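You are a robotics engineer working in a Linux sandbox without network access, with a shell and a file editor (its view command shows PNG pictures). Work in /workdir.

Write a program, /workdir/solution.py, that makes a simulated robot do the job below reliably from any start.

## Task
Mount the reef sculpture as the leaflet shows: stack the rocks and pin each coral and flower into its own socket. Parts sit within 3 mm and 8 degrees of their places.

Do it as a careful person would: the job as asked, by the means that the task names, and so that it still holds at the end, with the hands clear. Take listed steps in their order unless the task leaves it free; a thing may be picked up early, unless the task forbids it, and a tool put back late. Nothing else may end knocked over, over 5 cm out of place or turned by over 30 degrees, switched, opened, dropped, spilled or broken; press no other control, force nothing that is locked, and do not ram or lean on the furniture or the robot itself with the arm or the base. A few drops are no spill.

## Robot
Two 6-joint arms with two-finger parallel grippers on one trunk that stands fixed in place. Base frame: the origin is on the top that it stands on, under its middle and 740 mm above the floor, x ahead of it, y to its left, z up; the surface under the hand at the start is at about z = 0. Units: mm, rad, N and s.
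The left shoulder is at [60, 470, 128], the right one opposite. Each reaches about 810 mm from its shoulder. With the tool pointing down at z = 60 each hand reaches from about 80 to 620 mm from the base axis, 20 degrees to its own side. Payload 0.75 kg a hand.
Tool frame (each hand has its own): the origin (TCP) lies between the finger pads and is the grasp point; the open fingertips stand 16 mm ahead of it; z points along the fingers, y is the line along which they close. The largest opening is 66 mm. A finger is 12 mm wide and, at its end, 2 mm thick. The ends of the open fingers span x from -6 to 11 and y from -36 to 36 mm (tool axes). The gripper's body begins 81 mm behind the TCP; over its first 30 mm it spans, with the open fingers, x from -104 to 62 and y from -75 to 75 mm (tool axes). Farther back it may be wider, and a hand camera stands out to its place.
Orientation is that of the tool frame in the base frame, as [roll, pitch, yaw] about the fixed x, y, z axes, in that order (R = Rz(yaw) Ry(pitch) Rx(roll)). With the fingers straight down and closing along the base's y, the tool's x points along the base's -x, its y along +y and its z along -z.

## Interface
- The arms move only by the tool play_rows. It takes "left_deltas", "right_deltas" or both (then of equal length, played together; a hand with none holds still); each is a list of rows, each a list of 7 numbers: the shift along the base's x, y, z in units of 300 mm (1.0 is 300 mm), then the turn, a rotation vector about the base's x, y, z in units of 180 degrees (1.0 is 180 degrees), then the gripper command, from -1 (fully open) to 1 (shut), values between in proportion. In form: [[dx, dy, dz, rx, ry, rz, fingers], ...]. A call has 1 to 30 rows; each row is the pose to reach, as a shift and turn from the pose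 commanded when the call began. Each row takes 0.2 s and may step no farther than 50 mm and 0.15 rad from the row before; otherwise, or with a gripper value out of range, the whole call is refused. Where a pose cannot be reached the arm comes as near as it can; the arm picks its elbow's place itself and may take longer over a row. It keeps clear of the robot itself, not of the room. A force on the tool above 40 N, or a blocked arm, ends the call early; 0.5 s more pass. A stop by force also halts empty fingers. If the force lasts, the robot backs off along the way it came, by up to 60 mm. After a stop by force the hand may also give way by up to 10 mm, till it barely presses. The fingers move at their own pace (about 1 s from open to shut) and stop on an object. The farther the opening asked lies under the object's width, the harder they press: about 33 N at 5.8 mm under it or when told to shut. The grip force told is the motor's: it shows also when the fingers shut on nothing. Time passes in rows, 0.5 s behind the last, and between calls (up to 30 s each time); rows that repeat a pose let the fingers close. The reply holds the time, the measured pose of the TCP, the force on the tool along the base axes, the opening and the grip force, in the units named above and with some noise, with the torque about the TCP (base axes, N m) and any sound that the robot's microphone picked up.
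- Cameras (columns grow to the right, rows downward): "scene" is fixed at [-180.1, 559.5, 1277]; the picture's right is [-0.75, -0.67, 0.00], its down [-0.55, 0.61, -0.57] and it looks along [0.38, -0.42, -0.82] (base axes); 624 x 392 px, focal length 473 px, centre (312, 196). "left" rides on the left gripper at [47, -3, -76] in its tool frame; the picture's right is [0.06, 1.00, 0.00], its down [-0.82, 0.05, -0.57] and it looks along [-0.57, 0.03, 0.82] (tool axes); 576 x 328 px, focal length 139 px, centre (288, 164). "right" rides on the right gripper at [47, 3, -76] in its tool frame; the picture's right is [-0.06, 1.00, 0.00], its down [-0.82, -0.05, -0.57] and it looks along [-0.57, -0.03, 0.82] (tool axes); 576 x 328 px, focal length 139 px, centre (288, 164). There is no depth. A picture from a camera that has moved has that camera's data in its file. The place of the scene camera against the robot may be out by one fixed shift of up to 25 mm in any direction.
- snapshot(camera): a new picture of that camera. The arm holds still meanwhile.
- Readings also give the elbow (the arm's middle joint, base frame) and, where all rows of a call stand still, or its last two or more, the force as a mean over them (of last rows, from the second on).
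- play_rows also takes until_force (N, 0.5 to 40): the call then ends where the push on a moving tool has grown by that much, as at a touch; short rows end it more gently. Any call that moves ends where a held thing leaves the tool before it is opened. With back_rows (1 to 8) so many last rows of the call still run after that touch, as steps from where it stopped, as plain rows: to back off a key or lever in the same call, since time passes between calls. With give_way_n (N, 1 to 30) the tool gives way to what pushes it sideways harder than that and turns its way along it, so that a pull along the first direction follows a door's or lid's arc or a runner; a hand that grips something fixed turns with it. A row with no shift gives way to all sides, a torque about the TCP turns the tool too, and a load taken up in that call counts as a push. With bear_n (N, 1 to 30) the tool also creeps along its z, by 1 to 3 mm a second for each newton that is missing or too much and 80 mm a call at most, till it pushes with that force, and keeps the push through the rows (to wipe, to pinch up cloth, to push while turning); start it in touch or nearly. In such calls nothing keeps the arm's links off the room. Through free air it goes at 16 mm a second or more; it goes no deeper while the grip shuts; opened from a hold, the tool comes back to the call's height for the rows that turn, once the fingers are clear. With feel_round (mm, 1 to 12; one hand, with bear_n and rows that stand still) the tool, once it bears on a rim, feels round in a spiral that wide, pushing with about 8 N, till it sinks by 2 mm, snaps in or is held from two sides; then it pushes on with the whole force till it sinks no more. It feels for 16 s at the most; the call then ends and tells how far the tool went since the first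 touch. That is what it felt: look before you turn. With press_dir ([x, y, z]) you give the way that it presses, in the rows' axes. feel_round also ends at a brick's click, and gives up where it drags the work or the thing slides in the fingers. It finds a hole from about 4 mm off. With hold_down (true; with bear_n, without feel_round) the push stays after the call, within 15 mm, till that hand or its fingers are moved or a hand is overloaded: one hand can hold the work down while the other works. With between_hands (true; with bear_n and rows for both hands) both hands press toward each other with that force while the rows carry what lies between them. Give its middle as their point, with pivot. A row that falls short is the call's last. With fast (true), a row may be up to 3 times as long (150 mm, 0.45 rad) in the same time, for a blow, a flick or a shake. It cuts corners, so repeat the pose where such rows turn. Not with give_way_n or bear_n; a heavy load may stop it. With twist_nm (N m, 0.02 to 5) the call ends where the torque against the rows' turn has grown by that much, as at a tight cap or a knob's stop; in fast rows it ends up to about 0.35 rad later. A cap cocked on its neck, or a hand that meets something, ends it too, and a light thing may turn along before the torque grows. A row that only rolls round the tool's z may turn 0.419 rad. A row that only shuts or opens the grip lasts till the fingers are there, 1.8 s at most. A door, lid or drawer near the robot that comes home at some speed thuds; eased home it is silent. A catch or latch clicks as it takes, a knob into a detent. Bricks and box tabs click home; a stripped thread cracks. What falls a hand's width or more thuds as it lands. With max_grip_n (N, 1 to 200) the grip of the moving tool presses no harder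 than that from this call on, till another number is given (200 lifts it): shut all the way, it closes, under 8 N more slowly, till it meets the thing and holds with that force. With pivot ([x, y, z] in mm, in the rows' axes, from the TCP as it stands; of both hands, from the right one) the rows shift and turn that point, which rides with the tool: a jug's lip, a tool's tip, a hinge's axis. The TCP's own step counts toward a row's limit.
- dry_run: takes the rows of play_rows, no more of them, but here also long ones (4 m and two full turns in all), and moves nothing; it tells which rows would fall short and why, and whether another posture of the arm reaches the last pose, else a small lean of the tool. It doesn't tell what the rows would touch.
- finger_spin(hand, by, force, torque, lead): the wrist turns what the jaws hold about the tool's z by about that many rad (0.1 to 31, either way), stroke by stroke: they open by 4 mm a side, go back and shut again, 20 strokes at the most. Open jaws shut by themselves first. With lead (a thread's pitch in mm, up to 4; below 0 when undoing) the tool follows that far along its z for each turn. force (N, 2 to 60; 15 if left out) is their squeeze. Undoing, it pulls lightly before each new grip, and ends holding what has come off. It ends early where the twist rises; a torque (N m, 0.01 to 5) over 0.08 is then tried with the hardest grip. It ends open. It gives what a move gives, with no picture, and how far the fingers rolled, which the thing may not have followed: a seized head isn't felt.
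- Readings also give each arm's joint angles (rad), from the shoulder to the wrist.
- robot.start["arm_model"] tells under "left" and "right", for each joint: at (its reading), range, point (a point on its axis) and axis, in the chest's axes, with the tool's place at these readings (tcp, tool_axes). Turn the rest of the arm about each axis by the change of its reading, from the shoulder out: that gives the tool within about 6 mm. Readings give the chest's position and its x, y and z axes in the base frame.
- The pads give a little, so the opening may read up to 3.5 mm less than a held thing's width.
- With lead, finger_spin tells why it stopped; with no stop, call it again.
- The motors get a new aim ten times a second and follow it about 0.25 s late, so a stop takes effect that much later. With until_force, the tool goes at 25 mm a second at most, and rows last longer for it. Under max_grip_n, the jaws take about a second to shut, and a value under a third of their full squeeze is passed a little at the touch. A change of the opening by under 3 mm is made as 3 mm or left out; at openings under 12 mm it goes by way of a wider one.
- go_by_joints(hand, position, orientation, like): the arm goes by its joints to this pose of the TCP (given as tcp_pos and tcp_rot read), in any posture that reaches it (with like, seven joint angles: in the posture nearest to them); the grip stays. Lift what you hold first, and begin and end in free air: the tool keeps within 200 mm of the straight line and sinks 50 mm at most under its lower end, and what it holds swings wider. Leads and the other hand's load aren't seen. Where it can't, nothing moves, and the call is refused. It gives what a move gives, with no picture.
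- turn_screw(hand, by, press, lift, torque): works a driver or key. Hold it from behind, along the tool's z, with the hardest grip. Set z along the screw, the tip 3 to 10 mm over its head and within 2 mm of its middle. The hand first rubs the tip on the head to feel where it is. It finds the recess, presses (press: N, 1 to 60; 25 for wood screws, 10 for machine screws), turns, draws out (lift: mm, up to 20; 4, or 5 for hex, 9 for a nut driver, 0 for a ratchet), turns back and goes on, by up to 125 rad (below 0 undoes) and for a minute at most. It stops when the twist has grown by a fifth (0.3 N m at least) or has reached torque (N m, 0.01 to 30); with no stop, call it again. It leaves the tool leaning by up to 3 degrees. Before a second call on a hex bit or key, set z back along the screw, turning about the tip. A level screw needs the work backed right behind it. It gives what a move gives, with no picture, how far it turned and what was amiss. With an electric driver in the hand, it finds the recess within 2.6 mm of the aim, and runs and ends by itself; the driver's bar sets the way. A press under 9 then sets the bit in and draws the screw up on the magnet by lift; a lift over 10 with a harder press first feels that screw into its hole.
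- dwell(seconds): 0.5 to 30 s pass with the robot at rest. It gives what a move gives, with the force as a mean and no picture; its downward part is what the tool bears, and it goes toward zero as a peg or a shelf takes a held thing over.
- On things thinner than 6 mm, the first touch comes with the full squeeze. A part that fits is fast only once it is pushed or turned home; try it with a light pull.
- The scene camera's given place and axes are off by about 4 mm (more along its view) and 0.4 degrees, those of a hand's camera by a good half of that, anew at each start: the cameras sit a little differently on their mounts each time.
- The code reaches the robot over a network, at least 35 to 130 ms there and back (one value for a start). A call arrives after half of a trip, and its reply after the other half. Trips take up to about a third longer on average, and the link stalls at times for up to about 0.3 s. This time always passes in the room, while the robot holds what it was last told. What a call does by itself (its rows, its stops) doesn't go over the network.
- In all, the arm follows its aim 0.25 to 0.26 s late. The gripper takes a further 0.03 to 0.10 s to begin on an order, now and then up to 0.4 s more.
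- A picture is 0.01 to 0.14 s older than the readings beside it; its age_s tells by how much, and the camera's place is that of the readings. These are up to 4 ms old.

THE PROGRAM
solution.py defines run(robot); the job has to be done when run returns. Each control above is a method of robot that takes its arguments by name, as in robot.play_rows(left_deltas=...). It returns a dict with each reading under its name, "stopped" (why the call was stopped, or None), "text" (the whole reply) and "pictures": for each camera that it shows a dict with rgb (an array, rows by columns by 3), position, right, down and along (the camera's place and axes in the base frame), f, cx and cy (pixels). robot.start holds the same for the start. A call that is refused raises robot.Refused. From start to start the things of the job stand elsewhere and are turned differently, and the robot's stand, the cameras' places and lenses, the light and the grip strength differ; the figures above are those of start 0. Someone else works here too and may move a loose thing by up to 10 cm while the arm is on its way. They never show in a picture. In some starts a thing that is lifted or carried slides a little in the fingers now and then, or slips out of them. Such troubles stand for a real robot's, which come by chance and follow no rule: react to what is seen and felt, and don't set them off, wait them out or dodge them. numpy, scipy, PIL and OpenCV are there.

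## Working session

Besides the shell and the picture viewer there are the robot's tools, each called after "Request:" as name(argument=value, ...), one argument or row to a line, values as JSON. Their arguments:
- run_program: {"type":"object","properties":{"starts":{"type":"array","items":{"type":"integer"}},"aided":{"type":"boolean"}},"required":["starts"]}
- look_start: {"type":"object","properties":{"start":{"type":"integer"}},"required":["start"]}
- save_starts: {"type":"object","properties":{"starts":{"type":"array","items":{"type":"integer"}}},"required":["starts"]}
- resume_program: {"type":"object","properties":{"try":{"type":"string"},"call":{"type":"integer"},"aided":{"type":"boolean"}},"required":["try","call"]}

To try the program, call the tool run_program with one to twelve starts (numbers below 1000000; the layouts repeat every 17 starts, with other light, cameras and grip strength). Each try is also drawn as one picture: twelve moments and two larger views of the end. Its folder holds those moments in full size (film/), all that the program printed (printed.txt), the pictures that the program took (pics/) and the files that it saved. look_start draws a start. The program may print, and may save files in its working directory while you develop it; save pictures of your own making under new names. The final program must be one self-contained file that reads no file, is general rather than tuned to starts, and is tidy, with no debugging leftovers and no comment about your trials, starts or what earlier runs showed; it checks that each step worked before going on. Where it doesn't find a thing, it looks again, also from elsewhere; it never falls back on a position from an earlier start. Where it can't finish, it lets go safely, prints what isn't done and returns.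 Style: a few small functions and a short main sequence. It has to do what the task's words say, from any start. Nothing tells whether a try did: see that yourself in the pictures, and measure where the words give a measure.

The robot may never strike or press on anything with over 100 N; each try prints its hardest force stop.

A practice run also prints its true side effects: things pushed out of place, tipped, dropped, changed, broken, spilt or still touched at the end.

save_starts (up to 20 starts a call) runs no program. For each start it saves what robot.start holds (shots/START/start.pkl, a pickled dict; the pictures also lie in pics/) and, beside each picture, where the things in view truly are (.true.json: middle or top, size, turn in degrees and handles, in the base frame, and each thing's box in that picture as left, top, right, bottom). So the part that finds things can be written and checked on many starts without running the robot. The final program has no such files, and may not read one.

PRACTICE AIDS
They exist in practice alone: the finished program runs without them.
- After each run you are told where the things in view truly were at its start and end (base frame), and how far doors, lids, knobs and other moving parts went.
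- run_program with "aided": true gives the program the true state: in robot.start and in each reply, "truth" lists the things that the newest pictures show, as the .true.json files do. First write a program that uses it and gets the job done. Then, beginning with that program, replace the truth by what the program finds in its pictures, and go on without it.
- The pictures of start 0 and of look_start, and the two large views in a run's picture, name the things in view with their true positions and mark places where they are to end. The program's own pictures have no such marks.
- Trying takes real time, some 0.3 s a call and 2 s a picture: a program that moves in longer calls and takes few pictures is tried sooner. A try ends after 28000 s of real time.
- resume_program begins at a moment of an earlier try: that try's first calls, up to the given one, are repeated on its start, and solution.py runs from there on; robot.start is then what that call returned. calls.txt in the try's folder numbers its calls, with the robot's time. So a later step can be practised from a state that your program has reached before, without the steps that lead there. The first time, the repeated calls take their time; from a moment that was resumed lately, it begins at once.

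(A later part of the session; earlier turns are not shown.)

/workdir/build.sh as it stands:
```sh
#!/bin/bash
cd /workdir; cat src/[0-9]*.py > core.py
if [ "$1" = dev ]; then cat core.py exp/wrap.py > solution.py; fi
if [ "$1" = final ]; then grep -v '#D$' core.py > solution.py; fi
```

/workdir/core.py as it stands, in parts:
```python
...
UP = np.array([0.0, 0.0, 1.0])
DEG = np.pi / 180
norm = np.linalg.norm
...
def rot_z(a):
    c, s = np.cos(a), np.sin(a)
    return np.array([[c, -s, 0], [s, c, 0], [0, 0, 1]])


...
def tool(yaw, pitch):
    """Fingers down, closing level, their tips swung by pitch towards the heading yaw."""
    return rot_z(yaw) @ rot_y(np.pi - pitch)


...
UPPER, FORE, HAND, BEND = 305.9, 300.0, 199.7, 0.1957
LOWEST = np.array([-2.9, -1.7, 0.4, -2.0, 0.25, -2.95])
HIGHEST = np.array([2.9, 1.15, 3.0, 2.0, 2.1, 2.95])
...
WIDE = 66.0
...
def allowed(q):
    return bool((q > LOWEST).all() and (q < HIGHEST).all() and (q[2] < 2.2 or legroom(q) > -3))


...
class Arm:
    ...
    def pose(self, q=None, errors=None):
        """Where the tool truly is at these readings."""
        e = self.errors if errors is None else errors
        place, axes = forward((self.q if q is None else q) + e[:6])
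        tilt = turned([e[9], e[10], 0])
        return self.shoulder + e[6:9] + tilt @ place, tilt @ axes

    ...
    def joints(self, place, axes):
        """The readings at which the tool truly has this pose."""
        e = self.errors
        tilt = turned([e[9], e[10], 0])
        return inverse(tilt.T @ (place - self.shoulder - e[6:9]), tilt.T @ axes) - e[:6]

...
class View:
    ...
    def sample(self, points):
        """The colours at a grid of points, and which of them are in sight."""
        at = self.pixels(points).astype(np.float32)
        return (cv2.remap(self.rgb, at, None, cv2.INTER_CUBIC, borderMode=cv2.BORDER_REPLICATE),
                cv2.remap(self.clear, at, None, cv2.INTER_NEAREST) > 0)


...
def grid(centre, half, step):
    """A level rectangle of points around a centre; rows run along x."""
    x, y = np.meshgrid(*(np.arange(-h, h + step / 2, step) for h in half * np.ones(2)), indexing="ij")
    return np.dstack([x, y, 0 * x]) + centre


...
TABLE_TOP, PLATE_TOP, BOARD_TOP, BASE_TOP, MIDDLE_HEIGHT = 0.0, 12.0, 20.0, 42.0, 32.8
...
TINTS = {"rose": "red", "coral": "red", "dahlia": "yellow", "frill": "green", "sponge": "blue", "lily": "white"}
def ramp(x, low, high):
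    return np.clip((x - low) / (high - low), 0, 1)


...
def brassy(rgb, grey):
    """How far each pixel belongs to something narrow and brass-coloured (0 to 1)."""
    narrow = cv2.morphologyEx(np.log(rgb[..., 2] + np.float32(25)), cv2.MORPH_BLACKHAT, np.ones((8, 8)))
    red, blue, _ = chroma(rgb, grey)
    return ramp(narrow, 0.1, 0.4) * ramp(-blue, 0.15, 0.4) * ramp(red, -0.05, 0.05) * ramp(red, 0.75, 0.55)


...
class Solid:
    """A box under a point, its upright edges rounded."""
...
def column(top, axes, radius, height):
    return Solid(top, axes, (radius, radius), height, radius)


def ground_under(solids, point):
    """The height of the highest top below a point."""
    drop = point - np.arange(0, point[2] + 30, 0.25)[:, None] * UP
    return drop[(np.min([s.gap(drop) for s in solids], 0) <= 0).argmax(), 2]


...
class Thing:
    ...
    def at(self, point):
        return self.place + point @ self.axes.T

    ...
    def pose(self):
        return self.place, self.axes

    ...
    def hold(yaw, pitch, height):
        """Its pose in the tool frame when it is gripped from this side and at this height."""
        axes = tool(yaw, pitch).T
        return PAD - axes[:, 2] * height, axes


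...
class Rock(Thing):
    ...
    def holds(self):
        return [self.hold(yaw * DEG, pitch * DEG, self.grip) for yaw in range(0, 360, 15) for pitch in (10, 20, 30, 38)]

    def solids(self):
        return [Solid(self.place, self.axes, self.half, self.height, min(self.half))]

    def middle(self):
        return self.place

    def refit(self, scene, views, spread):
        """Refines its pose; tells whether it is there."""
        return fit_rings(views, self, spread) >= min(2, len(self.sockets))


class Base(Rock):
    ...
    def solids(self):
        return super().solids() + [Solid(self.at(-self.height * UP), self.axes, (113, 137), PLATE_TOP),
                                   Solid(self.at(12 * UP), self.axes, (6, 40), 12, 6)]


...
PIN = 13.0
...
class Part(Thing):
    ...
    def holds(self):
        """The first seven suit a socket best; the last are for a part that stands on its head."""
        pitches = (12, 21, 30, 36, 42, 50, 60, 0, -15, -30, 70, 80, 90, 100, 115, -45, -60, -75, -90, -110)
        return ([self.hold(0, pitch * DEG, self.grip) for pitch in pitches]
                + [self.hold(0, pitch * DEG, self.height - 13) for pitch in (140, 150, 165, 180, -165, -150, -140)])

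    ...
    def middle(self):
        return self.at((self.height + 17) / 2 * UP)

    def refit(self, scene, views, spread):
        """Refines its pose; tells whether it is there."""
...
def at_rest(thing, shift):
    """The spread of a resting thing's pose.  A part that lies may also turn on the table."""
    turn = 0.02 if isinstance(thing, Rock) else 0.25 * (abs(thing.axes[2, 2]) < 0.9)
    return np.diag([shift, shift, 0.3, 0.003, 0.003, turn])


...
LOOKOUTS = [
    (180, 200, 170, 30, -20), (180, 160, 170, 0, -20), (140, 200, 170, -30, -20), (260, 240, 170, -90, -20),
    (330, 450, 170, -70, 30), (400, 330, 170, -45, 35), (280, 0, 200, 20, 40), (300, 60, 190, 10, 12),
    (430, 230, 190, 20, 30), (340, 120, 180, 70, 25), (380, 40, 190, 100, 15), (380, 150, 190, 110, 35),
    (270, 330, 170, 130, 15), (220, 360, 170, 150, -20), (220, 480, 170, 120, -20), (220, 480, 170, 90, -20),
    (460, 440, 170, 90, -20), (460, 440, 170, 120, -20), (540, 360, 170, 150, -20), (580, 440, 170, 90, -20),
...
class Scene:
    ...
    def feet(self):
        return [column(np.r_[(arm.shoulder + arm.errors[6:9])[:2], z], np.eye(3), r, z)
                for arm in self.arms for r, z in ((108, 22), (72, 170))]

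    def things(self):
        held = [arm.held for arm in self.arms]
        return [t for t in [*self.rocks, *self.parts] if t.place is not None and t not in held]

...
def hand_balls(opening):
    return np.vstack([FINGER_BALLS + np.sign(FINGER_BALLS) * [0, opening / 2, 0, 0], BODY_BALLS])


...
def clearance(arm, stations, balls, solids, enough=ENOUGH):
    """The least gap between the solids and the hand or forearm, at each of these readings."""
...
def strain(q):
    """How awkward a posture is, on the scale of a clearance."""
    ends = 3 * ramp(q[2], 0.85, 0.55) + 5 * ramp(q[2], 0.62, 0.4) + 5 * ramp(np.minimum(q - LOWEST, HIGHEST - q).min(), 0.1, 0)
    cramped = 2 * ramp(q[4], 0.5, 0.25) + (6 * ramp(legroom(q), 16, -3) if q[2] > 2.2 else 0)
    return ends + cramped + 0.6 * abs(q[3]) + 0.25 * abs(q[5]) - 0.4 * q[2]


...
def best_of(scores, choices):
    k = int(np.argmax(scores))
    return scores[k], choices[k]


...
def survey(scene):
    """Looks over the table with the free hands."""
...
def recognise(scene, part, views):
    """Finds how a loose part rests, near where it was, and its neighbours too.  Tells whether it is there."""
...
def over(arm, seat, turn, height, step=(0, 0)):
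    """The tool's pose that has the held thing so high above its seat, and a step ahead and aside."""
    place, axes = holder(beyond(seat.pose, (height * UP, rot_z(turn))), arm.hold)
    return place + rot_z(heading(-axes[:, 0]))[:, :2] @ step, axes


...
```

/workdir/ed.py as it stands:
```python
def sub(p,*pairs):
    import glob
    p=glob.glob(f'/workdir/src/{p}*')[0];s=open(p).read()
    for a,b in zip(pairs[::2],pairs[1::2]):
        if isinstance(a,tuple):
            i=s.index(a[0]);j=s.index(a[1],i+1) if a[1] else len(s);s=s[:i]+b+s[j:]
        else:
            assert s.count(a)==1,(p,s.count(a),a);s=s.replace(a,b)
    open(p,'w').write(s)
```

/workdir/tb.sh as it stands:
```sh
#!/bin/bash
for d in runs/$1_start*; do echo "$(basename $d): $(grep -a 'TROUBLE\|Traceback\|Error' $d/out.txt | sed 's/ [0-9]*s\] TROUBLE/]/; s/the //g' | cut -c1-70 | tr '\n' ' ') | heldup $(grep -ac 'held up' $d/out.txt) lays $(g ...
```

```bash
cd /workdir && cp -r src old/src_025pre && python3 - <<'E'
from ed import sub
sub('35','''        mean = sum(score[rim + i:i - rim, rim + j:j - rim] * float(s) for (i, j, _), s in zip(steps, signs)) / len(steps)
''','''        mean = sum(score[rim + i:i - rim, rim + j:j - rim] * float(s) for (i, j, _), s in zip(steps, signs))
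        mean /= len(steps)
''',
'''"""Searches the table for a rock on one of these floors; a mounted part counts as a ring.  Returns the rings seen."""''',
'''"""Searches these floors for a rock; a mounted part counts as a ring.  Returns how many rings were seen."""''')
sub('40','''        return [column(self.at(self.height * UP), self.axes, self.width / 2, self.height - self.neck),
                column(self.at(self.neck * UP), self.axes, 8.5, self.neck - PIN),
                column(self.at(PIN * UP), self.axes, 3, PIN)] + [column(self.middle() + 18 * UP, np.eye(3), 60, 40)] * self.rolled
''','''        leeway = [column(self.middle() + 18 * UP, np.eye(3), 60, 40)] if self.rolled else []
        return [column(self.at(self.height * UP), self.axes, self.width / 2, self.height - self.neck),
                column(self.at(self.neck * UP), self.axes, 8.5, self.neck - PIN),
                column(self.at(PIN * UP), self.axes, 3, PIN), *leeway]
''',
'''            hiding = [o.solids()[0] for o in parts if o is not part and norm(o.place - part.place) < 150 and (
                TINTS[o.name] in (TINTS[part.name], "yellow") or norm(o.middle() - view.eye) < norm(part.middle() - view.eye))]
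''','''            hiding = [other.solids()[0] for other in near if TINTS[other.name] in (TINTS[part.name], "yellow")
                      or norm(other.middle() - view.eye) < norm(part.middle() - view.eye)]
''',
'''    found, ground = [], ground_under(fixed, part.middle())
''','''    found, ground = [], ground_under(fixed, part.middle())
    near = [other for other in parts if other is not part and norm(other.place - part.place) < 150]
''',
'''    pins = [brassy(view.sample(grid(socket + 3 * UP, 18, 1.2))[0], view.arm.grey)[11:-11, 11:-11].mean() for view in close]
''','''    above = grid(socket + 3 * UP, 18, 1.2)
    pins = [brassy(view.sample(above)[0], view.arm.grey)[11:-11, 11:-11].mean() for view in close]
''')
sub('50','''        self.furniture = [Solid([340, 0, TABLE_TOP], np.eye(3), (900, 900), 200), column(1300 * UP, np.eye(3), 50, 1300)]
        self.furniture += self.feet()
''','''        table, mast = Solid([340, 0, TABLE_TOP], np.eye(3), (900, 900), 200), column(1300 * UP, np.eye(3), 50, 1300)
        self.furniture = [table, mast, *self.feet()]
''',
'''        return self.furniture + self.boards + self.leaflet + [s for t in self.things() if t not in without for s in t.solids()]
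''','''        loose = [solid for thing in self.things() if thing not in without for solid in thing.solids()]
        return self.furniture + self.boards + self.leaflet + loose
''','for kind, place, votes in sorted(spots','for kind, place, _ in sorted(spots')
sub('60','''        points.append(place + np.vstack([balls[:, :3] @ axes.T, -HAND * axes[:, 2] - np.outer([60, 120, 180, 240], forearm)]))
''','''        behind = -HAND * axes[:, 2] - np.outer([60, 120, 180, 240], forearm)
        points.append(place + np.vstack([balls[:, :3] @ axes.T, behind]))
''',
'''    ends = 3 * ramp(q[2], 0.85, 0.55) + 5 * ramp(q[2], 0.62, 0.4) + 5 * ramp(np.minimum(q - LOWEST, HIGHEST - q).min(), 0.1, 0)
''','''    stretched = 3 * ramp(q[2], 0.85, 0.55) + 5 * ramp(q[2], 0.62, 0.4)
    at_limit = 5 * ramp(np.minimum(q - LOWEST, HIGHEST - q).min(), 0.1, 0)
''','return ends + cramped','return stretched + at_limit + cramped',
'''    stations = {k: q for k, q in stations.items() if allowed(q) and allowed(arm.joints(poses[k][0] + rise * UP, poses[k][1]))}
''','''    stations = {k: q for k, q in stations.items()
                if allowed(q) and allowed(arm.joints(poses[k][0] + rise * UP, poses[k][1]))}
''',
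'''    picks = [(*plan_pick(scene, arm, thing, hold, thing.pose), arm, hold) for arm in scene.arms for hold in thing.holds()]
''','''    picks = [(*plan_pick(scene, arm, thing, hold), arm, hold) for arm in scene.arms for hold in thing.holds()]
''',
'''def plan_pick(scene, arm, thing, hold, pose):''','''def plan_pick(scene, arm, thing, hold):''',
'''    turns = [(pose[0], pose[1] @ rot_z(turn)) for turn in thing.turns]''','''    turns = [(thing.place, thing.axes @ rot_z(turn)) for turn in thing.turns]''',
'''    score, (_, (opening, pose), arm, hold) = best_of([min(a, pick[0]) + 0.3 * max(a, pick[0]) for a, pick in zip(onward, picks)], picks)
''','''    scores = [min(a, pick[0]) + 0.3 * max(a, pick[0]) for a, pick in zip(onward, picks)]
    score, (_, (opening, pose), arm, hold) = best_of(scores, picks)
''')
sub('70',('''    n = scene.surveys - 1
''','def survey('),'''    n, balls, solids = scene.surveys - 1, hand_balls(WIDE), scene.solids()
    shift, swing = 30 * np.array([np.cos(2.4 * n), np.sin(2.4 * n), 0]), 15 * np.sin(1.7 * n)
    for x, y, z, yaw, pitch in LOOKOUTS:
        place = np.array([x, y * arm.sign, z])
        shifted = arm.joints(place + shift, tool((swing - yaw * arm.sign) * DEG, pitch * DEG))
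        if n and allowed(shifted) and strain(shifted) < 3 and clearance(arm, [shifted], balls, solids, 20.0) >= 20:
            yield shifted
        else:
            yield arm.joints(place, tool(-yaw * arm.sign * DEG, pitch * DEG))


''',
'''        found = recognise(scene, thing, views) if isinstance(thing, Part) else thing.refit(scene, views, at_rest(thing, 3))
''','''        if isinstance(thing, Part):
            found = recognise(scene, thing, views)
        else:
            found = thing.refit(scene, views, at_rest(thing, 3))
''',
'''    if not thing.refit(scene, [view], np.minimum(at_rest(thing, 3), np.diag([3, 3, 3, 1, 1, 0.04]))) or norm(thing.middle() - expected) > 8:
''','''    there = thing.refit(scene, [view], np.minimum(at_rest(thing, 3), np.diag([3, 3, 3, 1, 1, 0.04])))
    if not there or norm(thing.middle() - expected) > 8:
''',
'''    stations = [arm.joints(*over(arm, seat, turn, arm.held.entry + height, step)) for step in SIDESTEPS for height in (34, 55)]
''','''    stations = [arm.joints(*over(arm, seat, turn, arm.held.entry + height, step))
                for step in SIDESTEPS for height in (34, 55)]
''',
'''def pick(scene, thing, seat):
''','''def pick(scene, thing, seat):
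    """Grips a thing as its seat needs it, lifts it and checks the hold."""
''')
sub('90','"""A seat and its thing.  Rocks first, then the sockets from below and from the far side; what gave trouble waits."""',
'"""A seat and its thing: rocks first, then the sockets from below and from afar; what gave trouble waits."""')
E
./build.sh final; awk 'length>120{print FILENAME": "FNR}' solution.py; python3 -c "import solution"; ./build.sh dev; python3 -c "import solution"; grep -n 'plan_pick(' core.py; cp -r src old/src_025
```

```text
1282:def plan_pick(scene, arm, thing, hold):
1346:    picks = [(*plan_pick(scene, arm, thing, hold), arm, hold) for arm in scene.arms for hold in thing.holds()]
```

Request:
run_program(
  starts=[100,101,102,103,104,105,106,107,108,109,110,111],
  aided=false,
)

```text
start 100: the program ran to its end; ended at 1364 s after 871 calls; force stops 0; side effects: none; picture: runs/025_start100/film.png
truly, at the start (base frame, mm): reef base middle [350.0, -40.0, 27.0], turned -90.0 degrees; middle rock middle [445.0, 250.0, 46.0], turned -84.0 degrees; peak rock middle [245.0, 185.0, 39.0], turned -90.0 degrees; pinned rose middle [331.0, -522.0, 17.0], turned 67.0 degrees; pinned tube sponge middle [245.0, 335.0, 32.0], turned 51.0 degrees; pinned dahlia middle [395.0, -340.0, 26.0], turned 114.0 degrees; pinned branch coral middle [325.0, 260.0, 27.0], turned -43.0 degrees; pinned lettuce coral middle [547.0, -539.0, 20.0], turned -174.0 degrees; pinned rose middle [61.0, -326.0, 17.0], turned 84.0 degrees; pinned tube sponge middle [626.0, -326.0, 25.0], turned -24.0 degrees; pinned dahlia middle [325.0, 185.0, 26.0], turned 4.0 degrees; pinned lettuce coral middle [128.0, 338.0, 20.0], turned 97.0 degrees; pinned branch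 coral middle [292.0, -534.0, 10.0], turned -104.0 degrees; pinned lettuce coral middle [582.0, -407.0, 20.0], turned -124.0 degrees; pinned rose middle [184.0, -285.0, 17.0], turned 149.0 degrees; pinned branch coral middle [362.0, 433.0, 20.0], turned -14.0 degrees
truly, at the end (base frame, mm): reef base middle [350.0, -40.0, 27.0], turned -90.0 degrees; middle rock middle [350.0, -40.0, 68.0], turned -90.0 degrees; peak rock middle [349.0, -40.0, 94.0], turned -90.0 degrees; pinned rose middle [264.0, -74.0, 46.0], turned -2.0 degrees; pinned tube sponge middle [403.0, 50.0, 54.0], turned -30.0 degrees; pinned dahlia middle [394.0, -4.0, 81.0], turned 153.0 degrees; pinned branch coral middle [394.0, -76.0, 82.0], turned -75.0 degrees; pinned lettuce coral middle [305.0, -76.0, 82.0], turned -84.0 degrees; pinned rose middle [435.0, -6.0, 46.0], turned -146.0 degrees; pinned tube sponge middle [297.0, -130.0, 54.0], turned -5.0 degrees; pinned dahlia middle [350.0, 71.0, 48.0], turned -35.0 degrees; pinned lettuce coral middle [297.0, 50.0, 49.0], turned -52.0 degrees; pinned branch coral middle [403.0, -129.0, 49.0], turned 108.0 degrees; pinned lettuce coral middle [436.0, -75.0, 49.0], turned 46.0 degrees; pinned rose middle [306.0, -3.0, 79.0], turned -10.0 degrees; pinned branch coral middle [264.0, -6.0, 49.0], turned -85.0 degrees
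[868 1355s] seated dahlia True [-0.  -1.2 -0.2]
[868 1355s]       covered [-3.  -3.8 -7.5 11.7 -9.7  0.  -1.5 10.   0.  -2.6] [0. 0. 0. 0. 0. 0. 0. 0. 0. 0.]
The sculpture is mounted.

start 101: the program ran to its end; ended at 1271 s after 829 calls; force stops 0; side effects: none; picture: runs/025_start101/film.png
truly, at the start (base frame, mm): reef base middle [350.0, 60.0, 27.0], turned -90.0 degrees; middle rock middle [445.0, 350.0, 46.0], turned -84.0 degrees; peak rock middle [245.0, 285.0, 39.0], turned -90.0 degrees; pinned rose middle [259.0, -301.0, 24.0], turned -121.0 degrees; pinned tube sponge middle [190.0, 440.0, 25.0], turned 37.0 degrees; pinned dahlia middle [612.0, -277.0, 19.0], turned -85.0 degrees; pinned branch coral middle [215.0, 537.0, 20.0], turned -65.0 degrees; pinned lettuce coral middle [548.0, -212.0, 20.0], turned 163.0 degrees; pinned rose middle [607.0, -368.0, 17.0], turned -115.0 degrees; pinned tube sponge middle [409.0, -151.0, 32.0], turned 67.0 degrees; pinned dahlia middle [325.0, 285.0, 26.0], turned 4.0 degrees; pinned lettuce coral middle [245.0, 360.0, 27.0], turned 98.0 degrees; pinned branch coral middle [168.0, -393.0, 20.0], turned 165.0 degrees; pinned lettuce coral middle [240.0, -396.0, 20.0], turned -61.0 degrees; pinned rose middle [259.0, -226.0, 24.0], turned -168.0 degrees; pinned branch coral middle [397.0, 587.0, 20.0], turned -97.0 degrees
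truly, at the end (base frame, mm): reef base middle [350.0, 60.0, 27.0], turned -90.0 degrees; middle rock middle [349.0, 60.0, 68.0], turned -90.0 degrees; peak rock middle [350.0, 61.0, 94.0], turned -89.0 degrees; pinned rose middle [436.0, 94.0, 46.0], turned 86.0 degrees; pinned tube sponge middle [403.0, 150.0, 54.0], turned 57.0 degrees; pinned dahlia middle [394.0, 96.0, 81.0], turned -69.0 degrees; pinned branch coral middle [393.0, 25.0, 82.0], turned 96.0 degrees; pinned lettuce coral middle [435.0, 26.0, 49.0], turned 144.0 degrees; pinned rose middle [350.0, -4.0, 79.0], turned -66.0 degrees; pinned tube sponge middle [349.0, 124.0, 87.0], turned 137.0 degrees; pinned dahlia middle [350.0, 171.0, 48.0], turned -6.0 degrees; pinned lettuce coral middle [297.0, 150.0, 49.0], turned 78.0 degrees; pinned branch coral middle [403.0, -30.0, 49.0], turned 85.0 degrees; pinned lettuce coral middle [306.0, 24.0, 82.0], turned 87.0 degrees; pinned rose middle [305.0, 96.0, 79.0], turned -167.0 degrees; pinned branch coral middle [264.0, 94.0, 49.0], turned -116.0 degrees
[827 1264s] seated dahlia True [0.1 0.9 0.3]
[827 1264s]       covered [17.4  4.7  0.   0.   0.   0.   0.  -9.3  0. ] [0. 0. 0. 0. 0. 0. 0. 0. 0.]
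The sculpture is mounted.

start 102: the program ran to its end; ended at 1346 s after 883 calls; force stops 0; side effects: none; picture: runs/025_start102/film.png
truly, at the start (base frame, mm): reef base middle [350.0, -40.0, 27.0], turned -90.0 degrees; middle rock middle [445.0, 250.0, 46.0], turned -84.0 degrees; peak rock middle [245.0, 185.0, 39.0], turned -90.0 degrees; pinned rose middle [245.0, -415.0, 24.0], turned -121.0 degrees; pinned tube sponge middle [245.0, 335.0, 32.0], turned 51.0 degrees; pinned dahlia middle [584.0, -311.0, 19.0], turned 13.0 degrees; pinned branch coral middle [325.0, 260.0, 27.0], turned -43.0 degrees; pinned lettuce coral middle [470.0, -415.0, 27.0], turned -58.0 degrees; pinned rose middle [320.0, -340.0, 24.0], turned -27.0 degrees; pinned tube sponge middle [395.0, -265.0, 32.0], turned 67.0 degrees; pinned dahlia middle [316.0, 485.0, 16.0], turned 0.0 degrees; pinned lettuce coral middle [159.0, 337.0, 20.0], turned 156.0 degrees; pinned branch coral middle [661.0, -406.0, 20.0], turned 110.0 degrees; pinned lettuce coral middle [220.0, -475.0, 20.0], turned 76.0 degrees; pinned rose middle [185.0, -333.0, 17.0], turned 77.0 degrees; pinned branch coral middle [427.0, 451.0, 20.0], turned -103.0 degrees
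truly, at the end (base frame, mm): reef base middle [350.0, -40.0, 27.0], turned -90.0 degrees; middle rock middle [350.0, -40.0, 68.0], turned -89.0 degrees; peak rock middle [350.0, -40.0, 94.0], turned -90.0 degrees; pinned rose middle [351.0, -104.0, 79.0], turned 179.0 degrees; pinned tube sponge middle [403.0, 50.0, 54.0], turned 31.0 degrees; pinned dahlia middle [393.0, -3.0, 81.0], turned -37.0 degrees; pinned branch coral middle [394.0, -75.0, 82.0], turned -13.0 degrees; pinned lettuce coral middle [436.0, -75.0, 49.0], turned 71.0 degrees; pinned rose middle [265.0, -74.0, 46.0], turned -48.0 degrees; pinned tube sponge middle [297.0, -130.0, 54.0], turned 77.0 degrees; pinned dahlia middle [350.0, 71.0, 48.0], turned 57.0 degrees; pinned lettuce coral middle [297.0, 50.0, 49.0], turned 6.0 degrees; pinned branch coral middle [403.0, -130.0, 49.0], turned -170.0 degrees; pinned lettuce coral middle [307.0, -76.0, 82.0], turned -75.0 degrees; pinned rose middle [305.0, -4.0, 79.0], turned -94.0 degrees; pinned branch coral middle [264.0, -6.0, 49.0], turned -122.0 degrees
[881 1340s] seated dahlia True [-1.1  0.7  0.8]
[881 1340s]       covered [-7.9 -9.8 -9.8  0.  -7.1  0.  -9.3 -3.4  2.9 -3.3 -2.5  0.   0. ] [0. 0. 0. 0. 0. 0. 0. 0. 0. 0. 0. 0. 0.]
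The sculpture is mounted.

start 103: the program ran to its end; ended at 1313 s after 872 calls; force stops 0; side effects: none; picture: runs/025_start103/film.png
truly, at the start (base frame, mm): reef base middle [350.0, -40.0, 27.0], turned -90.0 degrees; middle rock middle [445.0, 250.0, 46.0], turned -84.0 degrees; peak rock middle [245.0, 185.0, 39.0], turned -90.0 degrees; pinned rose middle [245.0, -415.0, 24.0], turned -121.0 degrees; pinned tube sponge middle [139.0, 343.0, 25.0], turned 93.0 degrees; pinned dahlia middle [488.0, -549.0, 19.0], turned -77.0 degrees; pinned branch coral middle [673.0, 212.0, 20.0], turned 112.0 degrees; pinned lettuce coral middle [248.0, -473.0, 20.0], turned -75.0 degrees; pinned rose middle [320.0, -340.0, 24.0], turned -27.0 degrees; pinned tube sponge middle [609.0, -448.0, 25.0], turned 142.0 degrees; pinned dahlia middle [415.0, 390.0, 19.0], turned -166.0 degrees; pinned lettuce coral middle [245.0, 260.0, 27.0], turned 98.0 degrees; pinned branch coral middle [316.0, -509.0, 20.0], turned -176.0 degrees; pinned lettuce coral middle [122.0, -350.0, 20.0], turned 167.0 degrees; pinned rose middle [245.0, -340.0, 24.0], turned -168.0 degrees; pinned dahlia middle [470.0, -340.0, 26.0], turned -105.0 degrees
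truly, at the end (base frame, mm): reef base middle [350.0, -40.0, 27.0], turned -90.0 degrees; middle rock middle [350.0, -40.0, 68.0], turned -91.0 degrees; peak rock middle [350.0, -39.0, 94.0], turned -91.0 degrees; pinned rose middle [349.0, -104.0, 79.0], turned -3.0 degrees; pinned tube sponge middle [403.0, 50.0, 54.0], turned -148.0 degrees; pinned dahlia middle [350.0, -151.0, 48.0], turned -18.0 degrees; pinned branch coral middle [393.0, -76.0, 82.0], turned 124.0 degrees; pinned lettuce coral middle [306.0, -74.0, 82.0], turned 79.0 degrees; pinned rose middle [435.0, -6.0, 46.0], turned -46.0 degrees; pinned tube sponge middle [297.0, -130.0, 54.0], turned 174.0 degrees; pinned dahlia middle [350.0, 71.0, 48.0], turned 54.0 degrees; pinned lettuce coral middle [297.0, 50.0, 49.0], turned 46.0 degrees; pinned branch coral middle [403.0, -130.0, 49.0], turned -116.0 degrees; pinned lettuce coral middle [436.0, -74.0, 49.0], turned -94.0 degrees; pinned rose middle [264.0, -74.0, 46.0], turned -138.0 degrees; pinned branch coral middle [265.0, -5.0, 49.0], turned 125.0 degrees
[870 1307s] seated dahlia True [ 1.8 -1.3 -0.9]
[870 1307s]       covered [-9.1 -9.8 -9.8  0.   0.  -9.6  0.   0.   0.   0.2  0.   1.   0. ] [0. 0. 0. 0. 0. 0. 0. 0. 0. 0. 0. 0. 0.]
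The sculpture is mounted.

start 104: the program ran to its end; ended at 1249 s after 824 calls; force stops 0; side effects: none; picture: runs/025_start104/film.png
truly, at the start (base frame, mm): reef base middle [350.0, -40.0, 27.0], turned -90.0 degrees; middle rock middle [445.0, 250.0, 46.0], turned -84.0 degrees; peak rock middle [245.0, 185.0, 39.0], turned -90.0 degrees; pinned rose middle [264.0, -552.0, 17.0], turned 178.0 degrees; pinned tube sponge middle [157.0, 372.0, 25.0], turned -156.0 degrees; pinned dahlia middle [395.0, -340.0, 26.0], turned 114.0 degrees; pinned branch coral middle [305.0, 472.0, 20.0], turned -121.0 degrees; pinned lettuce coral middle [470.0, -415.0, 27.0], turned -58.0 degrees; pinned tube sponge middle [585.0, -369.0, 25.0], turned 126.0 degrees; pinned dahlia middle [215.0, 436.0, 19.0], turned 109.0 degrees; pinned lettuce coral middle [245.0, 260.0, 27.0], turned 98.0 degrees; pinned branch coral middle [328.0, -515.0, 20.0], turned 94.0 degrees; pinned lettuce coral middle [201.0, -512.0, 20.0], turned 136.0 degrees; pinned branch coral middle [398.0, 400.0, 10.0], turned 171.0 degrees; pinned dahlia middle [470.0, -340.0, 26.0], turned -105.0 degrees; pinned tube sponge middle [245.0, -265.0, 32.0], turned 145.0 degrees
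truly, at the end (base frame, mm): reef base middle [350.0, -40.0, 27.0], turned -90.0 degrees; middle rock middle [350.0, -40.0, 68.0], turned -91.0 degrees; peak rock middle [350.0, -39.0, 94.0], turned -92.0 degrees; pinned rose middle [349.0, -103.0, 79.0], turned -173.0 degrees; pinned tube sponge middle [403.0, 50.0, 54.0], turned 153.0 degrees; pinned dahlia middle [395.0, -4.0, 81.0], turned 162.0 degrees; pinned branch coral middle [264.0, -6.0, 49.0], turned -132.0 degrees; pinned lettuce coral middle [306.0, -75.0, 82.0], turned -39.0 degrees; pinned rose middle [436.0, -6.0, 46.0], turned -57.0 degrees; pinned tube sponge middle [297.0, -130.0, 54.0], turned 174.0 degrees; pinned dahlia middle [350.0, 71.0, 48.0], turned -142.0 degrees; pinned lettuce coral middle [297.0, 49.0, 49.0], turned 57.0 degrees; pinned branch coral middle [403.0, -130.0, 49.0], turned 154.0 degrees; pinned lettuce coral middle [436.0, -74.0, 49.0], turned 155.0 degrees; pinned rose middle [264.0, -74.0, 46.0], turned -65.0 degrees; pinned branch coral middle [393.0, -76.0, 82.0], turned 19.0 degrees
[822 1241s] seated dahlia True [0.2 0.1 0.9]
[822 1241s]       covered [ 1.2 -9.8 -6.   0.   0.  -9.3  0.   8.5  0.  -4.8] [0. 0. 0. 0. 0. 0. 0. 0. 0. 0.]
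The sculpture is mounted.

start 105: the program ran to its end; ended at 1457 s after 891 calls; force stops 0; side effects: none; picture: runs/025_start105/film.png
truly, at the start (base frame, mm): reef base middle [350.0, 60.0, 27.0], turned -90.0 degrees; middle rock middle [445.0, 350.0, 46.0], turned -84.0 degrees; peak rock middle [245.0, 285.0, 39.0], turned -90.0 degrees; pinned rose middle [70.0, -265.0, 17.0], turned 145.0 degrees; pinned tube sponge middle [245.0, 435.0, 32.0], turned 51.0 degrees; pinned dahlia middle [395.0, -240.0, 26.0], turned 114.0 degrees; pinned branch coral middle [372.0, 493.0, 20.0], turned -8.0 degrees; pinned rose middle [529.0, -194.0, 17.0], turned 97.0 degrees; pinned tube sponge middle [395.0, -165.0, 32.0], turned 67.0 degrees; pinned dahlia middle [325.0, 285.0, 26.0], turned 4.0 degrees; pinned lettuce coral middle [245.0, 360.0, 27.0], turned 98.0 degrees; pinned lettuce coral middle [320.0, -315.0, 27.0], turned 20.0 degrees; pinned rose middle [189.0, -247.0, 17.0], turned -55.0 degrees; pinned branch coral middle [302.0, 587.0, 20.0], turned -41.0 degrees; pinned dahlia middle [603.0, -270.0, 19.0], turned 73.0 degrees; pinned tube sponge middle [245.0, -165.0, 32.0], turned 145.0 degrees
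truly, at the end (base frame, mm): reef base middle [350.0, 60.0, 27.0], turned -90.0 degrees; middle rock middle [350.0, 60.0, 68.0], turned -89.0 degrees; peak rock middle [350.0, 60.0, 94.0], turned -89.0 degrees; pinned rose middle [265.0, 26.0, 46.0], turned -125.0 degrees; pinned tube sponge middle [403.0, 150.0, 54.0], turned -139.0 degrees; pinned dahlia middle [394.0, 96.0, 81.0], turned -114.0 degrees; pinned branch coral middle [395.0, 25.0, 82.0], turned -87.0 degrees; pinned lettuce coral middle [307.0, 23.0, 82.0], turned -139.0 degrees; pinned rose middle [306.0, 95.0, 79.0], turned 113.0 degrees; pinned tube sponge middle [349.0, 123.0, 87.0], turned 138.0 degrees; pinned dahlia middle [350.0, 171.0, 48.0], turned -16.0 degrees; pinned lettuce coral middle [297.0, 150.0, 49.0], turned 79.0 degrees; pinned branch coral middle [403.0, -30.0, 49.0], turned -133.0 degrees; pinned lettuce coral middle [436.0, 25.0, 49.0], turned -3.0 degrees; pinned rose middle [436.0, 94.0, 46.0], turned -34.0 degrees; pinned branch coral middle [265.0, 95.0, 49.0], turned -81.0 degrees
[889 1450s] seated dahlia True [-0.6  0.9  0.3]
[889 1450s]       covered [22.4 10.6  0.   0.   0.   0.  15.8 22.4 -9.4  0.   0. ] [0. 0. 0. 0. 0. 0. 0. 0. 0. 0. 0.]
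The sculpture is mounted.

start 106: the program ran to its end; ended at 1368 s after 849 calls; force stops 0; side effects: none; picture: runs/025_start106/film.png
truly, at the start (base frame, mm): reef base middle [350.0, 60.0, 27.0], turned -90.0 degrees; middle rock middle [445.0, 350.0, 46.0], turned -84.0 degrees; peak rock middle [245.0, 285.0, 39.0], turned -90.0 degrees; pinned rose middle [245.0, -315.0, 24.0], turned -121.0 degrees; pinned tube sponge middle [161.0, 382.0, 25.0], turned 33.0 degrees; pinned dahlia middle [406.0, -453.0, 19.0], turned -152.0 degrees; pinned branch coral middle [485.0, 506.0, 20.0], turned -7.0 degrees; pinned lettuce coral middle [641.0, -427.0, 20.0], turned -154.0 degrees; pinned rose middle [91.0, -340.0, 17.0], turned 165.0 degrees; pinned tube sponge middle [395.0, -165.0, 32.0], turned 67.0 degrees; pinned dahlia middle [297.0, 546.0, 19.0], turned 63.0 degrees; pinned lettuce coral middle [245.0, 360.0, 27.0], turned 98.0 degrees; pinned branch coral middle [504.0, -77.0, 20.0], turned -89.0 degrees; pinned lettuce coral middle [320.0, -315.0, 27.0], turned 20.0 degrees; pinned rose middle [98.0, -277.0, 17.0], turned -136.0 degrees; pinned branch coral middle [502.0, 181.0, 20.0], turned 143.0 degrees
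truly, at the end (base frame, mm): reef base middle [350.0, 60.0, 27.0], turned -90.0 degrees; middle rock middle [350.0, 60.0, 68.0], turned -89.0 degrees; peak rock middle [351.0, 59.0, 94.0], turned -90.0 degrees; pinned rose middle [436.0, 94.0, 46.0], turned 57.0 degrees; pinned tube sponge middle [403.0, 149.0, 54.0], turned -17.0 degrees; pinned dahlia middle [350.0, -51.0, 48.0], turned -132.0 degrees; pinned branch coral middle [264.0, 94.0, 49.0], turned -86.0 degrees; pinned lettuce coral middle [307.0, 24.0, 82.0], turned -104.0 degrees; pinned rose middle [264.0, 25.0, 46.0], turned -25.0 degrees; pinned tube sponge middle [350.0, 124.0, 87.0], turned 56.0 degrees; pinned dahlia middle [350.0, 171.0, 48.0], turned -27.0 degrees; pinned lettuce coral middle [297.0, 149.0, 49.0], turned 78.0 degrees; pinned branch coral middle [403.0, -30.0, 49.0], turned -69.0 degrees; pinned lettuce coral middle [436.0, 26.0, 49.0], turned -20.0 degrees; pinned rose middle [306.0, 96.0, 79.0], turned 24.0 degrees; pinned branch coral middle [395.0, 25.0, 82.0], turned 124.0 degrees
[847 1360s] seated dahlia True [ 0.6 -0.1 -0. ]
[847 1360s]       covered [16.1 -0.5  0.   0.   0.   8.  -4.3 -0.2  0.  16.8  0.  15.3 14.1] [0. 0. 0. 0. 0. 0. 0. 0. 0. 0. 0. 0. 0.]
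The sculpture is mounted.

start 107: the program ran to its end; ended at 1647 s after 1044 calls; force stops 0; side effects: none; picture: runs/025_start107/film.png
truly, at the start (base frame, mm): reef base middle [350.0, 60.0, 27.0], turned -90.0 degrees; middle rock middle [445.0, 350.0, 46.0], turned -84.0 degrees; peak rock middle [245.0, 285.0, 39.0], turned -90.0 degrees; pinned rose middle [208.0, -409.0, 17.0], turned -102.0 degrees; pinned tube sponge middle [245.0, 435.0, 32.0], turned 51.0 degrees; pinned dahlia middle [438.0, -432.0, 19.0], turned -156.0 degrees; pinned branch coral middle [350.0, 545.0, 20.0], turned 177.0 degrees; pinned lettuce coral middle [470.0, -315.0, 27.0], turned -58.0 degrees; pinned rose middle [320.0, -240.0, 24.0], turned -27.0 degrees; pinned tube sponge middle [633.0, -347.0, 25.0], turned 4.0 degrees; pinned dahlia middle [325.0, 285.0, 26.0], turned 4.0 degrees; pinned lettuce coral middle [245.0, 360.0, 27.0], turned 98.0 degrees; pinned branch coral middle [356.0, -419.0, 20.0], turned 170.0 degrees; pinned lettuce coral middle [615.0, -233.0, 20.0], turned 125.0 degrees; pinned rose middle [101.0, -308.0, 17.0], turned -141.0 degrees; pinned branch coral middle [187.0, 524.0, 20.0], turned -138.0 degrees
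truly, at the end (base frame, mm): reef base middle [350.0, 60.0, 27.0], turned -90.0 degrees; middle rock middle [350.0, 60.0, 68.0], turned -89.0 degrees; peak rock middle [350.0, 61.0, 94.0], turned -89.0 degrees; pinned rose middle [351.0, -4.0, 79.0], turned 148.0 degrees; pinned tube sponge middle [403.0, 150.0, 54.0], turned -158.0 degrees; pinned dahlia middle [350.0, -51.0, 48.0], turned -135.0 degrees; pinned branch coral middle [264.0, 94.0, 49.0], turned 86.0 degrees; pinned lettuce coral middle [307.0, 23.0, 82.0], turned -47.0 degrees; pinned rose middle [305.0, 95.0, 79.0], turned -96.0 degrees; pinned tube sponge middle [297.0, -30.0, 54.0], turned 65.0 degrees; pinned dahlia middle [350.0, 171.0, 48.0], turned -27.0 degrees; pinned lettuce coral middle [297.0, 150.0, 49.0], turned 83.0 degrees; pinned branch coral middle [403.0, -30.0, 49.0], turned 109.0 degrees; pinned lettuce coral middle [436.0, 25.0, 49.0], turned -146.0 degrees; pinned rose middle [436.0, 94.0, 46.0], turned -125.0 degrees; pinned branch coral middle [395.0, 25.0, 82.0], turned 5.0 degrees
[1042 1640s] seated dahlia True [-1.1  0.4 -1.1]
[1042 1640s]       covered [14.1  1.5  0.   0.   0.   0.   0.  -8.6 11.1 -8.4  0.  12.3] [0. 0. 0. 0. 0. 0. 0. 0. 0. 0. 0. 0.]
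The sculpture is mounted.

start 108: the program ran to its end; ended at 1597 s after 1008 calls; force stops 0; side effects: none; picture: runs/025_start108/film.png
truly, at the start (base frame, mm): reef base middle [350.0, -40.0, 27.0], turned -90.0 degrees; middle rock middle [445.0, 250.0, 46.0], turned -84.0 degrees; peak rock middle [245.0, 185.0, 39.0], turned -90.0 degrees; pinned rose middle [197.0, -512.0, 17.0], turned 51.0 degrees; pinned dahlia middle [320.0, -340.0, 26.0], turned 127.0 degrees; pinned branch coral middle [364.0, 528.0, 20.0], turned -94.0 degrees; pinned lettuce coral middle [470.0, -415.0, 27.0], turned -58.0 degrees; pinned rose middle [601.0, -435.0, 17.0], turned -107.0 degrees; pinned tube sponge middle [322.0, -544.0, 25.0], turned 75.0 degrees; pinned dahlia middle [325.0, 185.0, 26.0], turned 4.0 degrees; pinned lettuce coral middle [245.0, 260.0, 27.0], turned 98.0 degrees; pinned branch coral middle [390.0, -532.0, 20.0], turned -19.0 degrees; pinned lettuce coral middle [462.0, -525.0, 20.0], turned -110.0 degrees; pinned rose middle [245.0, -340.0, 24.0], turned -168.0 degrees; pinned branch coral middle [279.0, 476.0, 20.0], turned -49.0 degrees; pinned dahlia middle [502.0, -189.0, 19.0], turned 161.0 degrees
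truly, at the end (base frame, mm): reef base middle [350.0, -40.0, 27.0], turned -90.0 degrees; middle rock middle [350.0, -39.0, 68.0], turned -90.0 degrees; peak rock middle [350.0, -40.0, 94.0], turned -89.0 degrees; pinned rose middle [351.0, -103.0, 79.0], turned -29.0 degrees; pinned tube sponge middle [403.0, 50.0, 54.0], turned 86.0 degrees; pinned dahlia middle [350.0, -151.0, 48.0], turned 136.0 degrees; pinned branch coral middle [264.0, -5.0, 49.0], turned -114.0 degrees; pinned lettuce coral middle [436.0, -75.0, 49.0], turned 41.0 degrees; pinned rose middle [265.0, -74.0, 46.0], turned -77.0 degrees; pinned tube sponge middle [297.0, -130.0, 54.0], turned 145.0 degrees; pinned dahlia middle [350.0, 71.0, 48.0], turned -27.0 degrees; pinned lettuce coral middle [297.0, 50.0, 49.0], turned 58.0 degrees; pinned branch coral middle [403.0, -130.0, 49.0], turned 31.0 degrees; pinned lettuce coral middle [307.0, -76.0, 82.0], turned -80.0 degrees; pinned rose middle [436.0, -6.0, 46.0], turned 164.0 degrees; pinned branch coral middle [394.0, -75.0, 82.0], turned -69.0 degrees
[1006 1590s] seated dahlia True [-0.9  0.  -0.6]
[1006 1590s]       covered [-0.8 -4.  -2.4  0.   0.  -9.6  0.  -3.2  9.9  5.6  0. ] [0.  0.  0.3 0.  0.  0.  0.  0.  0.  0.  0. ]
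The sculpture is mounted.

start 109: the program ran to its end; ended at 1357 s after 866 calls; force stops 0; side effects: none; picture: runs/025_start109/film.png
truly, at the start (base frame, mm): reef base middle [350.0, -40.0, 27.0], turned -90.0 degrees; middle rock middle [445.0, 250.0, 46.0], turned -84.0 degrees; peak rock middle [245.0, 185.0, 39.0], turned -90.0 degrees; pinned rose middle [201.0, -536.0, 17.0], turned 56.0 degrees; pinned tube sponge middle [171.0, 302.0, 25.0], turned 102.0 degrees; pinned dahlia middle [395.0, -340.0, 26.0], turned 114.0 degrees; pinned branch coral middle [325.0, 260.0, 27.0], turned -43.0 degrees; pinned lettuce coral middle [470.0, -415.0, 27.0], turned -58.0 degrees; pinned rose middle [616.0, -312.0, 17.0], turned -21.0 degrees; pinned tube sponge middle [591.0, -425.0, 25.0], turned -48.0 degrees; pinned dahlia middle [309.0, 444.0, 19.0], turned 9.0 degrees; pinned lettuce coral middle [245.0, 260.0, 27.0], turned 98.0 degrees; pinned branch coral middle [395.0, -415.0, 27.0], turned 161.0 degrees; pinned lettuce coral middle [319.0, -540.0, 20.0], turned 111.0 degrees; pinned rose middle [245.0, -340.0, 24.0], turned -168.0 degrees; pinned branch coral middle [280.0, 460.0, 10.0], turned 39.0 degrees
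truly, at the end (base frame, mm): reef base middle [350.0, -40.0, 27.0], turned -90.0 degrees; middle rock middle [349.0, -40.0, 68.0], turned -90.0 degrees; peak rock middle [349.0, -41.0, 94.0], turned -89.0 degrees; pinned rose middle [349.0, -104.0, 79.0], turned -83.0 degrees; pinned tube sponge middle [403.0, 50.0, 54.0], turned -8.0 degrees; pinned dahlia middle [393.0, -4.0, 81.0], turned 144.0 degrees; pinned branch coral middle [393.0, -75.0, 82.0], turned -13.0 degrees; pinned lettuce coral middle [436.0, -75.0, 49.0], turned 41.0 degrees; pinned rose middle [305.0, -4.0, 79.0], turned -51.0 degrees; pinned tube sponge middle [297.0, -129.0, 54.0], turned -8.0 degrees; pinned dahlia middle [350.0, 71.0, 48.0], turned 85.0 degrees; pinned lettuce coral middle [297.0, 50.0, 49.0], turned 38.0 degrees; pinned branch coral middle [403.0, -130.0, 49.0], turned -148.0 degrees; pinned lettuce coral middle [305.0, -75.0, 82.0], turned -138.0 degrees; pinned rose middle [264.0, -74.0, 46.0], turned -138.0 degrees; pinned branch coral middle [264.0, -6.0, 49.0], turned -165.0 degrees
[864 1349s] seated dahlia True [-0.2 -0.8  0.3]
[864 1349s]       covered [ 9.4 -8.9  0.  -3.2  0.   0.  -8.  -8.6  0. ] [0. 0. 0. 0. 0. 0. 0. 0. 0.]
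The sculpture is mounted.

start 110: the program ran to its end; ended at 1501 s after 966 calls; force stops 0; side effects: none; picture: runs/025_start110/film.png
truly, at the start (base frame, mm): reef base middle [350.0, 10.0, 27.0], turned -90.0 degrees; middle rock middle [445.0, 300.0, 46.0], turned -84.0 degrees; peak rock middle [245.0, 235.0, 39.0], turned -90.0 degrees; pinned rose middle [683.0, -308.0, 17.0], turned -80.0 degrees; pinned tube sponge middle [167.0, 365.0, 25.0], turned 145.0 degrees; pinned dahlia middle [395.0, -290.0, 26.0], turned 114.0 degrees; pinned branch coral middle [325.0, 310.0, 27.0], turned -43.0 degrees; pinned lettuce coral middle [625.0, -285.0, 20.0], turned -77.0 degrees; pinned rose middle [320.0, -290.0, 24.0], turned -27.0 degrees; pinned tube sponge middle [395.0, -215.0, 32.0], turned 67.0 degrees; pinned dahlia middle [412.0, 531.0, 19.0], turned -173.0 degrees; pinned lettuce coral middle [245.0, 310.0, 27.0], turned 98.0 degrees; pinned branch coral middle [499.0, -52.0, 20.0], turned 90.0 degrees; pinned lettuce coral middle [279.0, -520.0, 20.0], turned 32.0 degrees; pinned rose middle [185.0, -373.0, 17.0], turned -103.0 degrees; pinned branch coral middle [325.0, 385.0, 27.0], turned -90.0 degrees
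truly, at the end (base frame, mm): reef base middle [350.0, 10.0, 27.0], turned -90.0 degrees; middle rock middle [349.0, 10.0, 68.0], turned -90.0 degrees; peak rock middle [349.0, 10.0, 94.0], turned -90.0 degrees; pinned rose middle [436.0, 44.0, 46.0], turned -147.0 degrees; pinned tube sponge middle [403.0, 100.0, 54.0], turned -55.0 degrees; pinned dahlia middle [393.0, 45.0, 81.0], turned 124.0 degrees; pinned branch coral middle [393.0, -26.0, 82.0], turned -23.0 degrees; pinned lettuce coral middle [435.0, -24.0, 49.0], turned -106.0 degrees; pinned rose middle [305.0, 46.0, 79.0], turned -96.0 degrees; pinned tube sponge middle [350.0, 74.0, 87.0], turned 78.0 degrees; pinned dahlia middle [350.0, 121.0, 48.0], turned 97.0 degrees; pinned lettuce coral middle [297.0, 100.0, 49.0], turned 97.0 degrees; pinned branch coral middle [403.0, -80.0, 49.0], turned 120.0 degrees; pinned lettuce coral middle [305.0, -26.0, 82.0], turned 76.0 degrees; pinned rose middle [349.0, -54.0, 79.0], turned 128.0 degrees; pinned branch coral middle [264.0, 44.0, 49.0], turned -142.0 degrees
[964 1494s] seated dahlia True [ 0.5 -1.4  0.2]
[964 1494s]       covered [-8.5 -8.6  0.   1.4  2.8  0.   0.   0.  -0.1  0.  18.2] [0. 0. 0. 0. 0. 0. 0. 0. 0. 0. 0.]
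The sculpture is mounted.

start 111: the program ran to its end; ended at 1514 s after 995 calls; force stops 0; side effects: none; picture: runs/025_start111/film.png
truly, at the start (base frame, mm): reef base middle [350.0, -40.0, 27.0], turned -90.0 degrees; middle rock middle [445.0, 250.0, 46.0], turned -84.0 degrees; peak rock middle [245.0, 185.0, 39.0], turned -90.0 degrees; pinned rose middle [245.0, -415.0, 24.0], turned -121.0 degrees; pinned tube sponge middle [165.0, 292.0, 25.0], turned 11.0 degrees; pinned dahlia middle [610.0, -293.0, 19.0], turned 51.0 degrees; pinned branch coral middle [325.0, 260.0, 27.0], turned -43.0 degrees; pinned lettuce coral middle [586.0, -362.0, 20.0], turned 13.0 degrees; pinned rose middle [320.0, -340.0, 24.0], turned -27.0 degrees; pinned tube sponge middle [395.0, -265.0, 32.0], turned 67.0 degrees; pinned dahlia middle [252.0, 493.0, 12.0], turned 84.0 degrees; pinned lettuce coral middle [245.0, 260.0, 27.0], turned 98.0 degrees; pinned branch coral middle [502.0, -179.0, 20.0], turned -103.0 degrees; pinned lettuce coral middle [397.0, -545.0, 20.0], turned -100.0 degrees; pinned rose middle [123.0, -301.0, 17.0], turned 132.0 degrees; pinned branch coral middle [325.0, 335.0, 27.0], turned -90.0 degrees
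truly, at the end (base frame, mm): reef base middle [350.0, -40.0, 27.0], turned -90.0 degrees; middle rock middle [350.0, -39.0, 68.0], turned -90.0 degrees; peak rock middle [351.0, -39.0, 94.0], turned -90.0 degrees; pinned rose middle [264.0, -74.0, 46.0], turned 106.0 degrees; pinned tube sponge middle [403.0, 50.0, 54.0], turned -102.0 degrees; pinned dahlia middle [394.0, -4.0, 81.0], turned 16.0 degrees; pinned branch coral middle [394.0, -75.0, 82.0], turned -74.0 degrees; pinned lettuce coral middle [436.0, -74.0, 49.0], turned 112.0 degrees; pinned rose middle [435.0, -6.0, 46.0], turned -48.0 degrees; pinned tube sponge middle [297.0, -130.0, 54.0], turned 86.0 degrees; pinned dahlia middle [350.0, 71.0, 48.0], turned 85.0 degrees; pinned lettuce coral middle [297.0, 50.0, 49.0], turned 57.0 degrees; pinned branch coral middle [403.0, -130.0, 49.0], turned -83.0 degrees; pinned lettuce coral middle [306.0, -75.0, 82.0], turned -60.0 degrees; pinned rose middle [306.0, -4.0, 79.0], turned 57.0 degrees; pinned branch coral middle [264.0, -6.0, 49.0], turned -141.0 degrees
[993 1506s] seated dahlia True [ 0.  -0.   0.7]
[993 1506s]       covered [ 8.9  0.   0.  -8.2  0.   0.  -0.1  6.2 -5.3] [0. 0. 0. 0. 0. 0. 0. 0. 0.]
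The sculpture is mounted.
```

```bash
cd /workdir && ./tb.sh 025 && ls runs/025_start100/film | head -20 && ls runs/025_start100/pics | tail -6 && cat runs/025_start100/printed.txt | tail -5 && grep -ah 'peak turn' runs/025_start*/out.txt | tr '\n' ' '
```

```text
025_start100:  | heldup 1 lays 1 short 0
025_start101:  | heldup 0 lays 1 short 0
025_start102:  | heldup 1 lays 1 short 0
025_start103:  | heldup 4 lays 0 short 0
025_start104:  | heldup 0 lays 0 short 0
025_start105:  | heldup 1 lays 2 short 0
025_start106:  | heldup 0 lays 1 short 0
025_start107: [301] coral is not where it was  | heldup 1 lays 3 short 0
025_start108: [586] dahlia is not where it was  | heldup 1 lays 2 short 0
025_start109:  | heldup 0 lays 1 short 0
025_start110: [147] peak rock is not where it was  | heldup 1 lays 1 short 0
025_start111: [681] rose is not where it was  | heldup 2 lays 1 short 0
00_0s.png
01_36s.png
02_85s.png
03_158s.png
04_223s.png
05_354s.png
06_493s.png
07_751s.png
08_877s.png
09_1025s.png
10_1270s.png
11_1364s.png
925_right.json
925_right.png
927_right.json
927_right.png
930_scene.json
930_scene.png
[868 1355s] seated dahlia True [-0.  -1.2 -0.2]
[868 1355s]       covered [-3.  -3.8 -7.5 11.7 -9.7  0.  -1.5 10.   0.  -2.6] [0. 0. 0. 0. 0. 0. 0. 0. 0. 0.]
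The sculpture is mounted.

[100 107s] peak turn 4 0.0 [100 109s] peak turn 5 0.0 [100 105s] peak turn 7 0.0 [100 105s] peak turn 7 0.0 [100 106s] peak turn 7 0.0 [100 113s] peak turn 4 0.0 [100 114s] peak turn 4 0.0 [100 109s] peak turn 4 0.0 [100 110s] peak turn 6 0.0 [100 108s] peak turn 6 0.0 [100 106s] peak turn 4 0.0 [246 316s] peak turn 7 342.0 [100 109s] peak turn 5 0.0 
```

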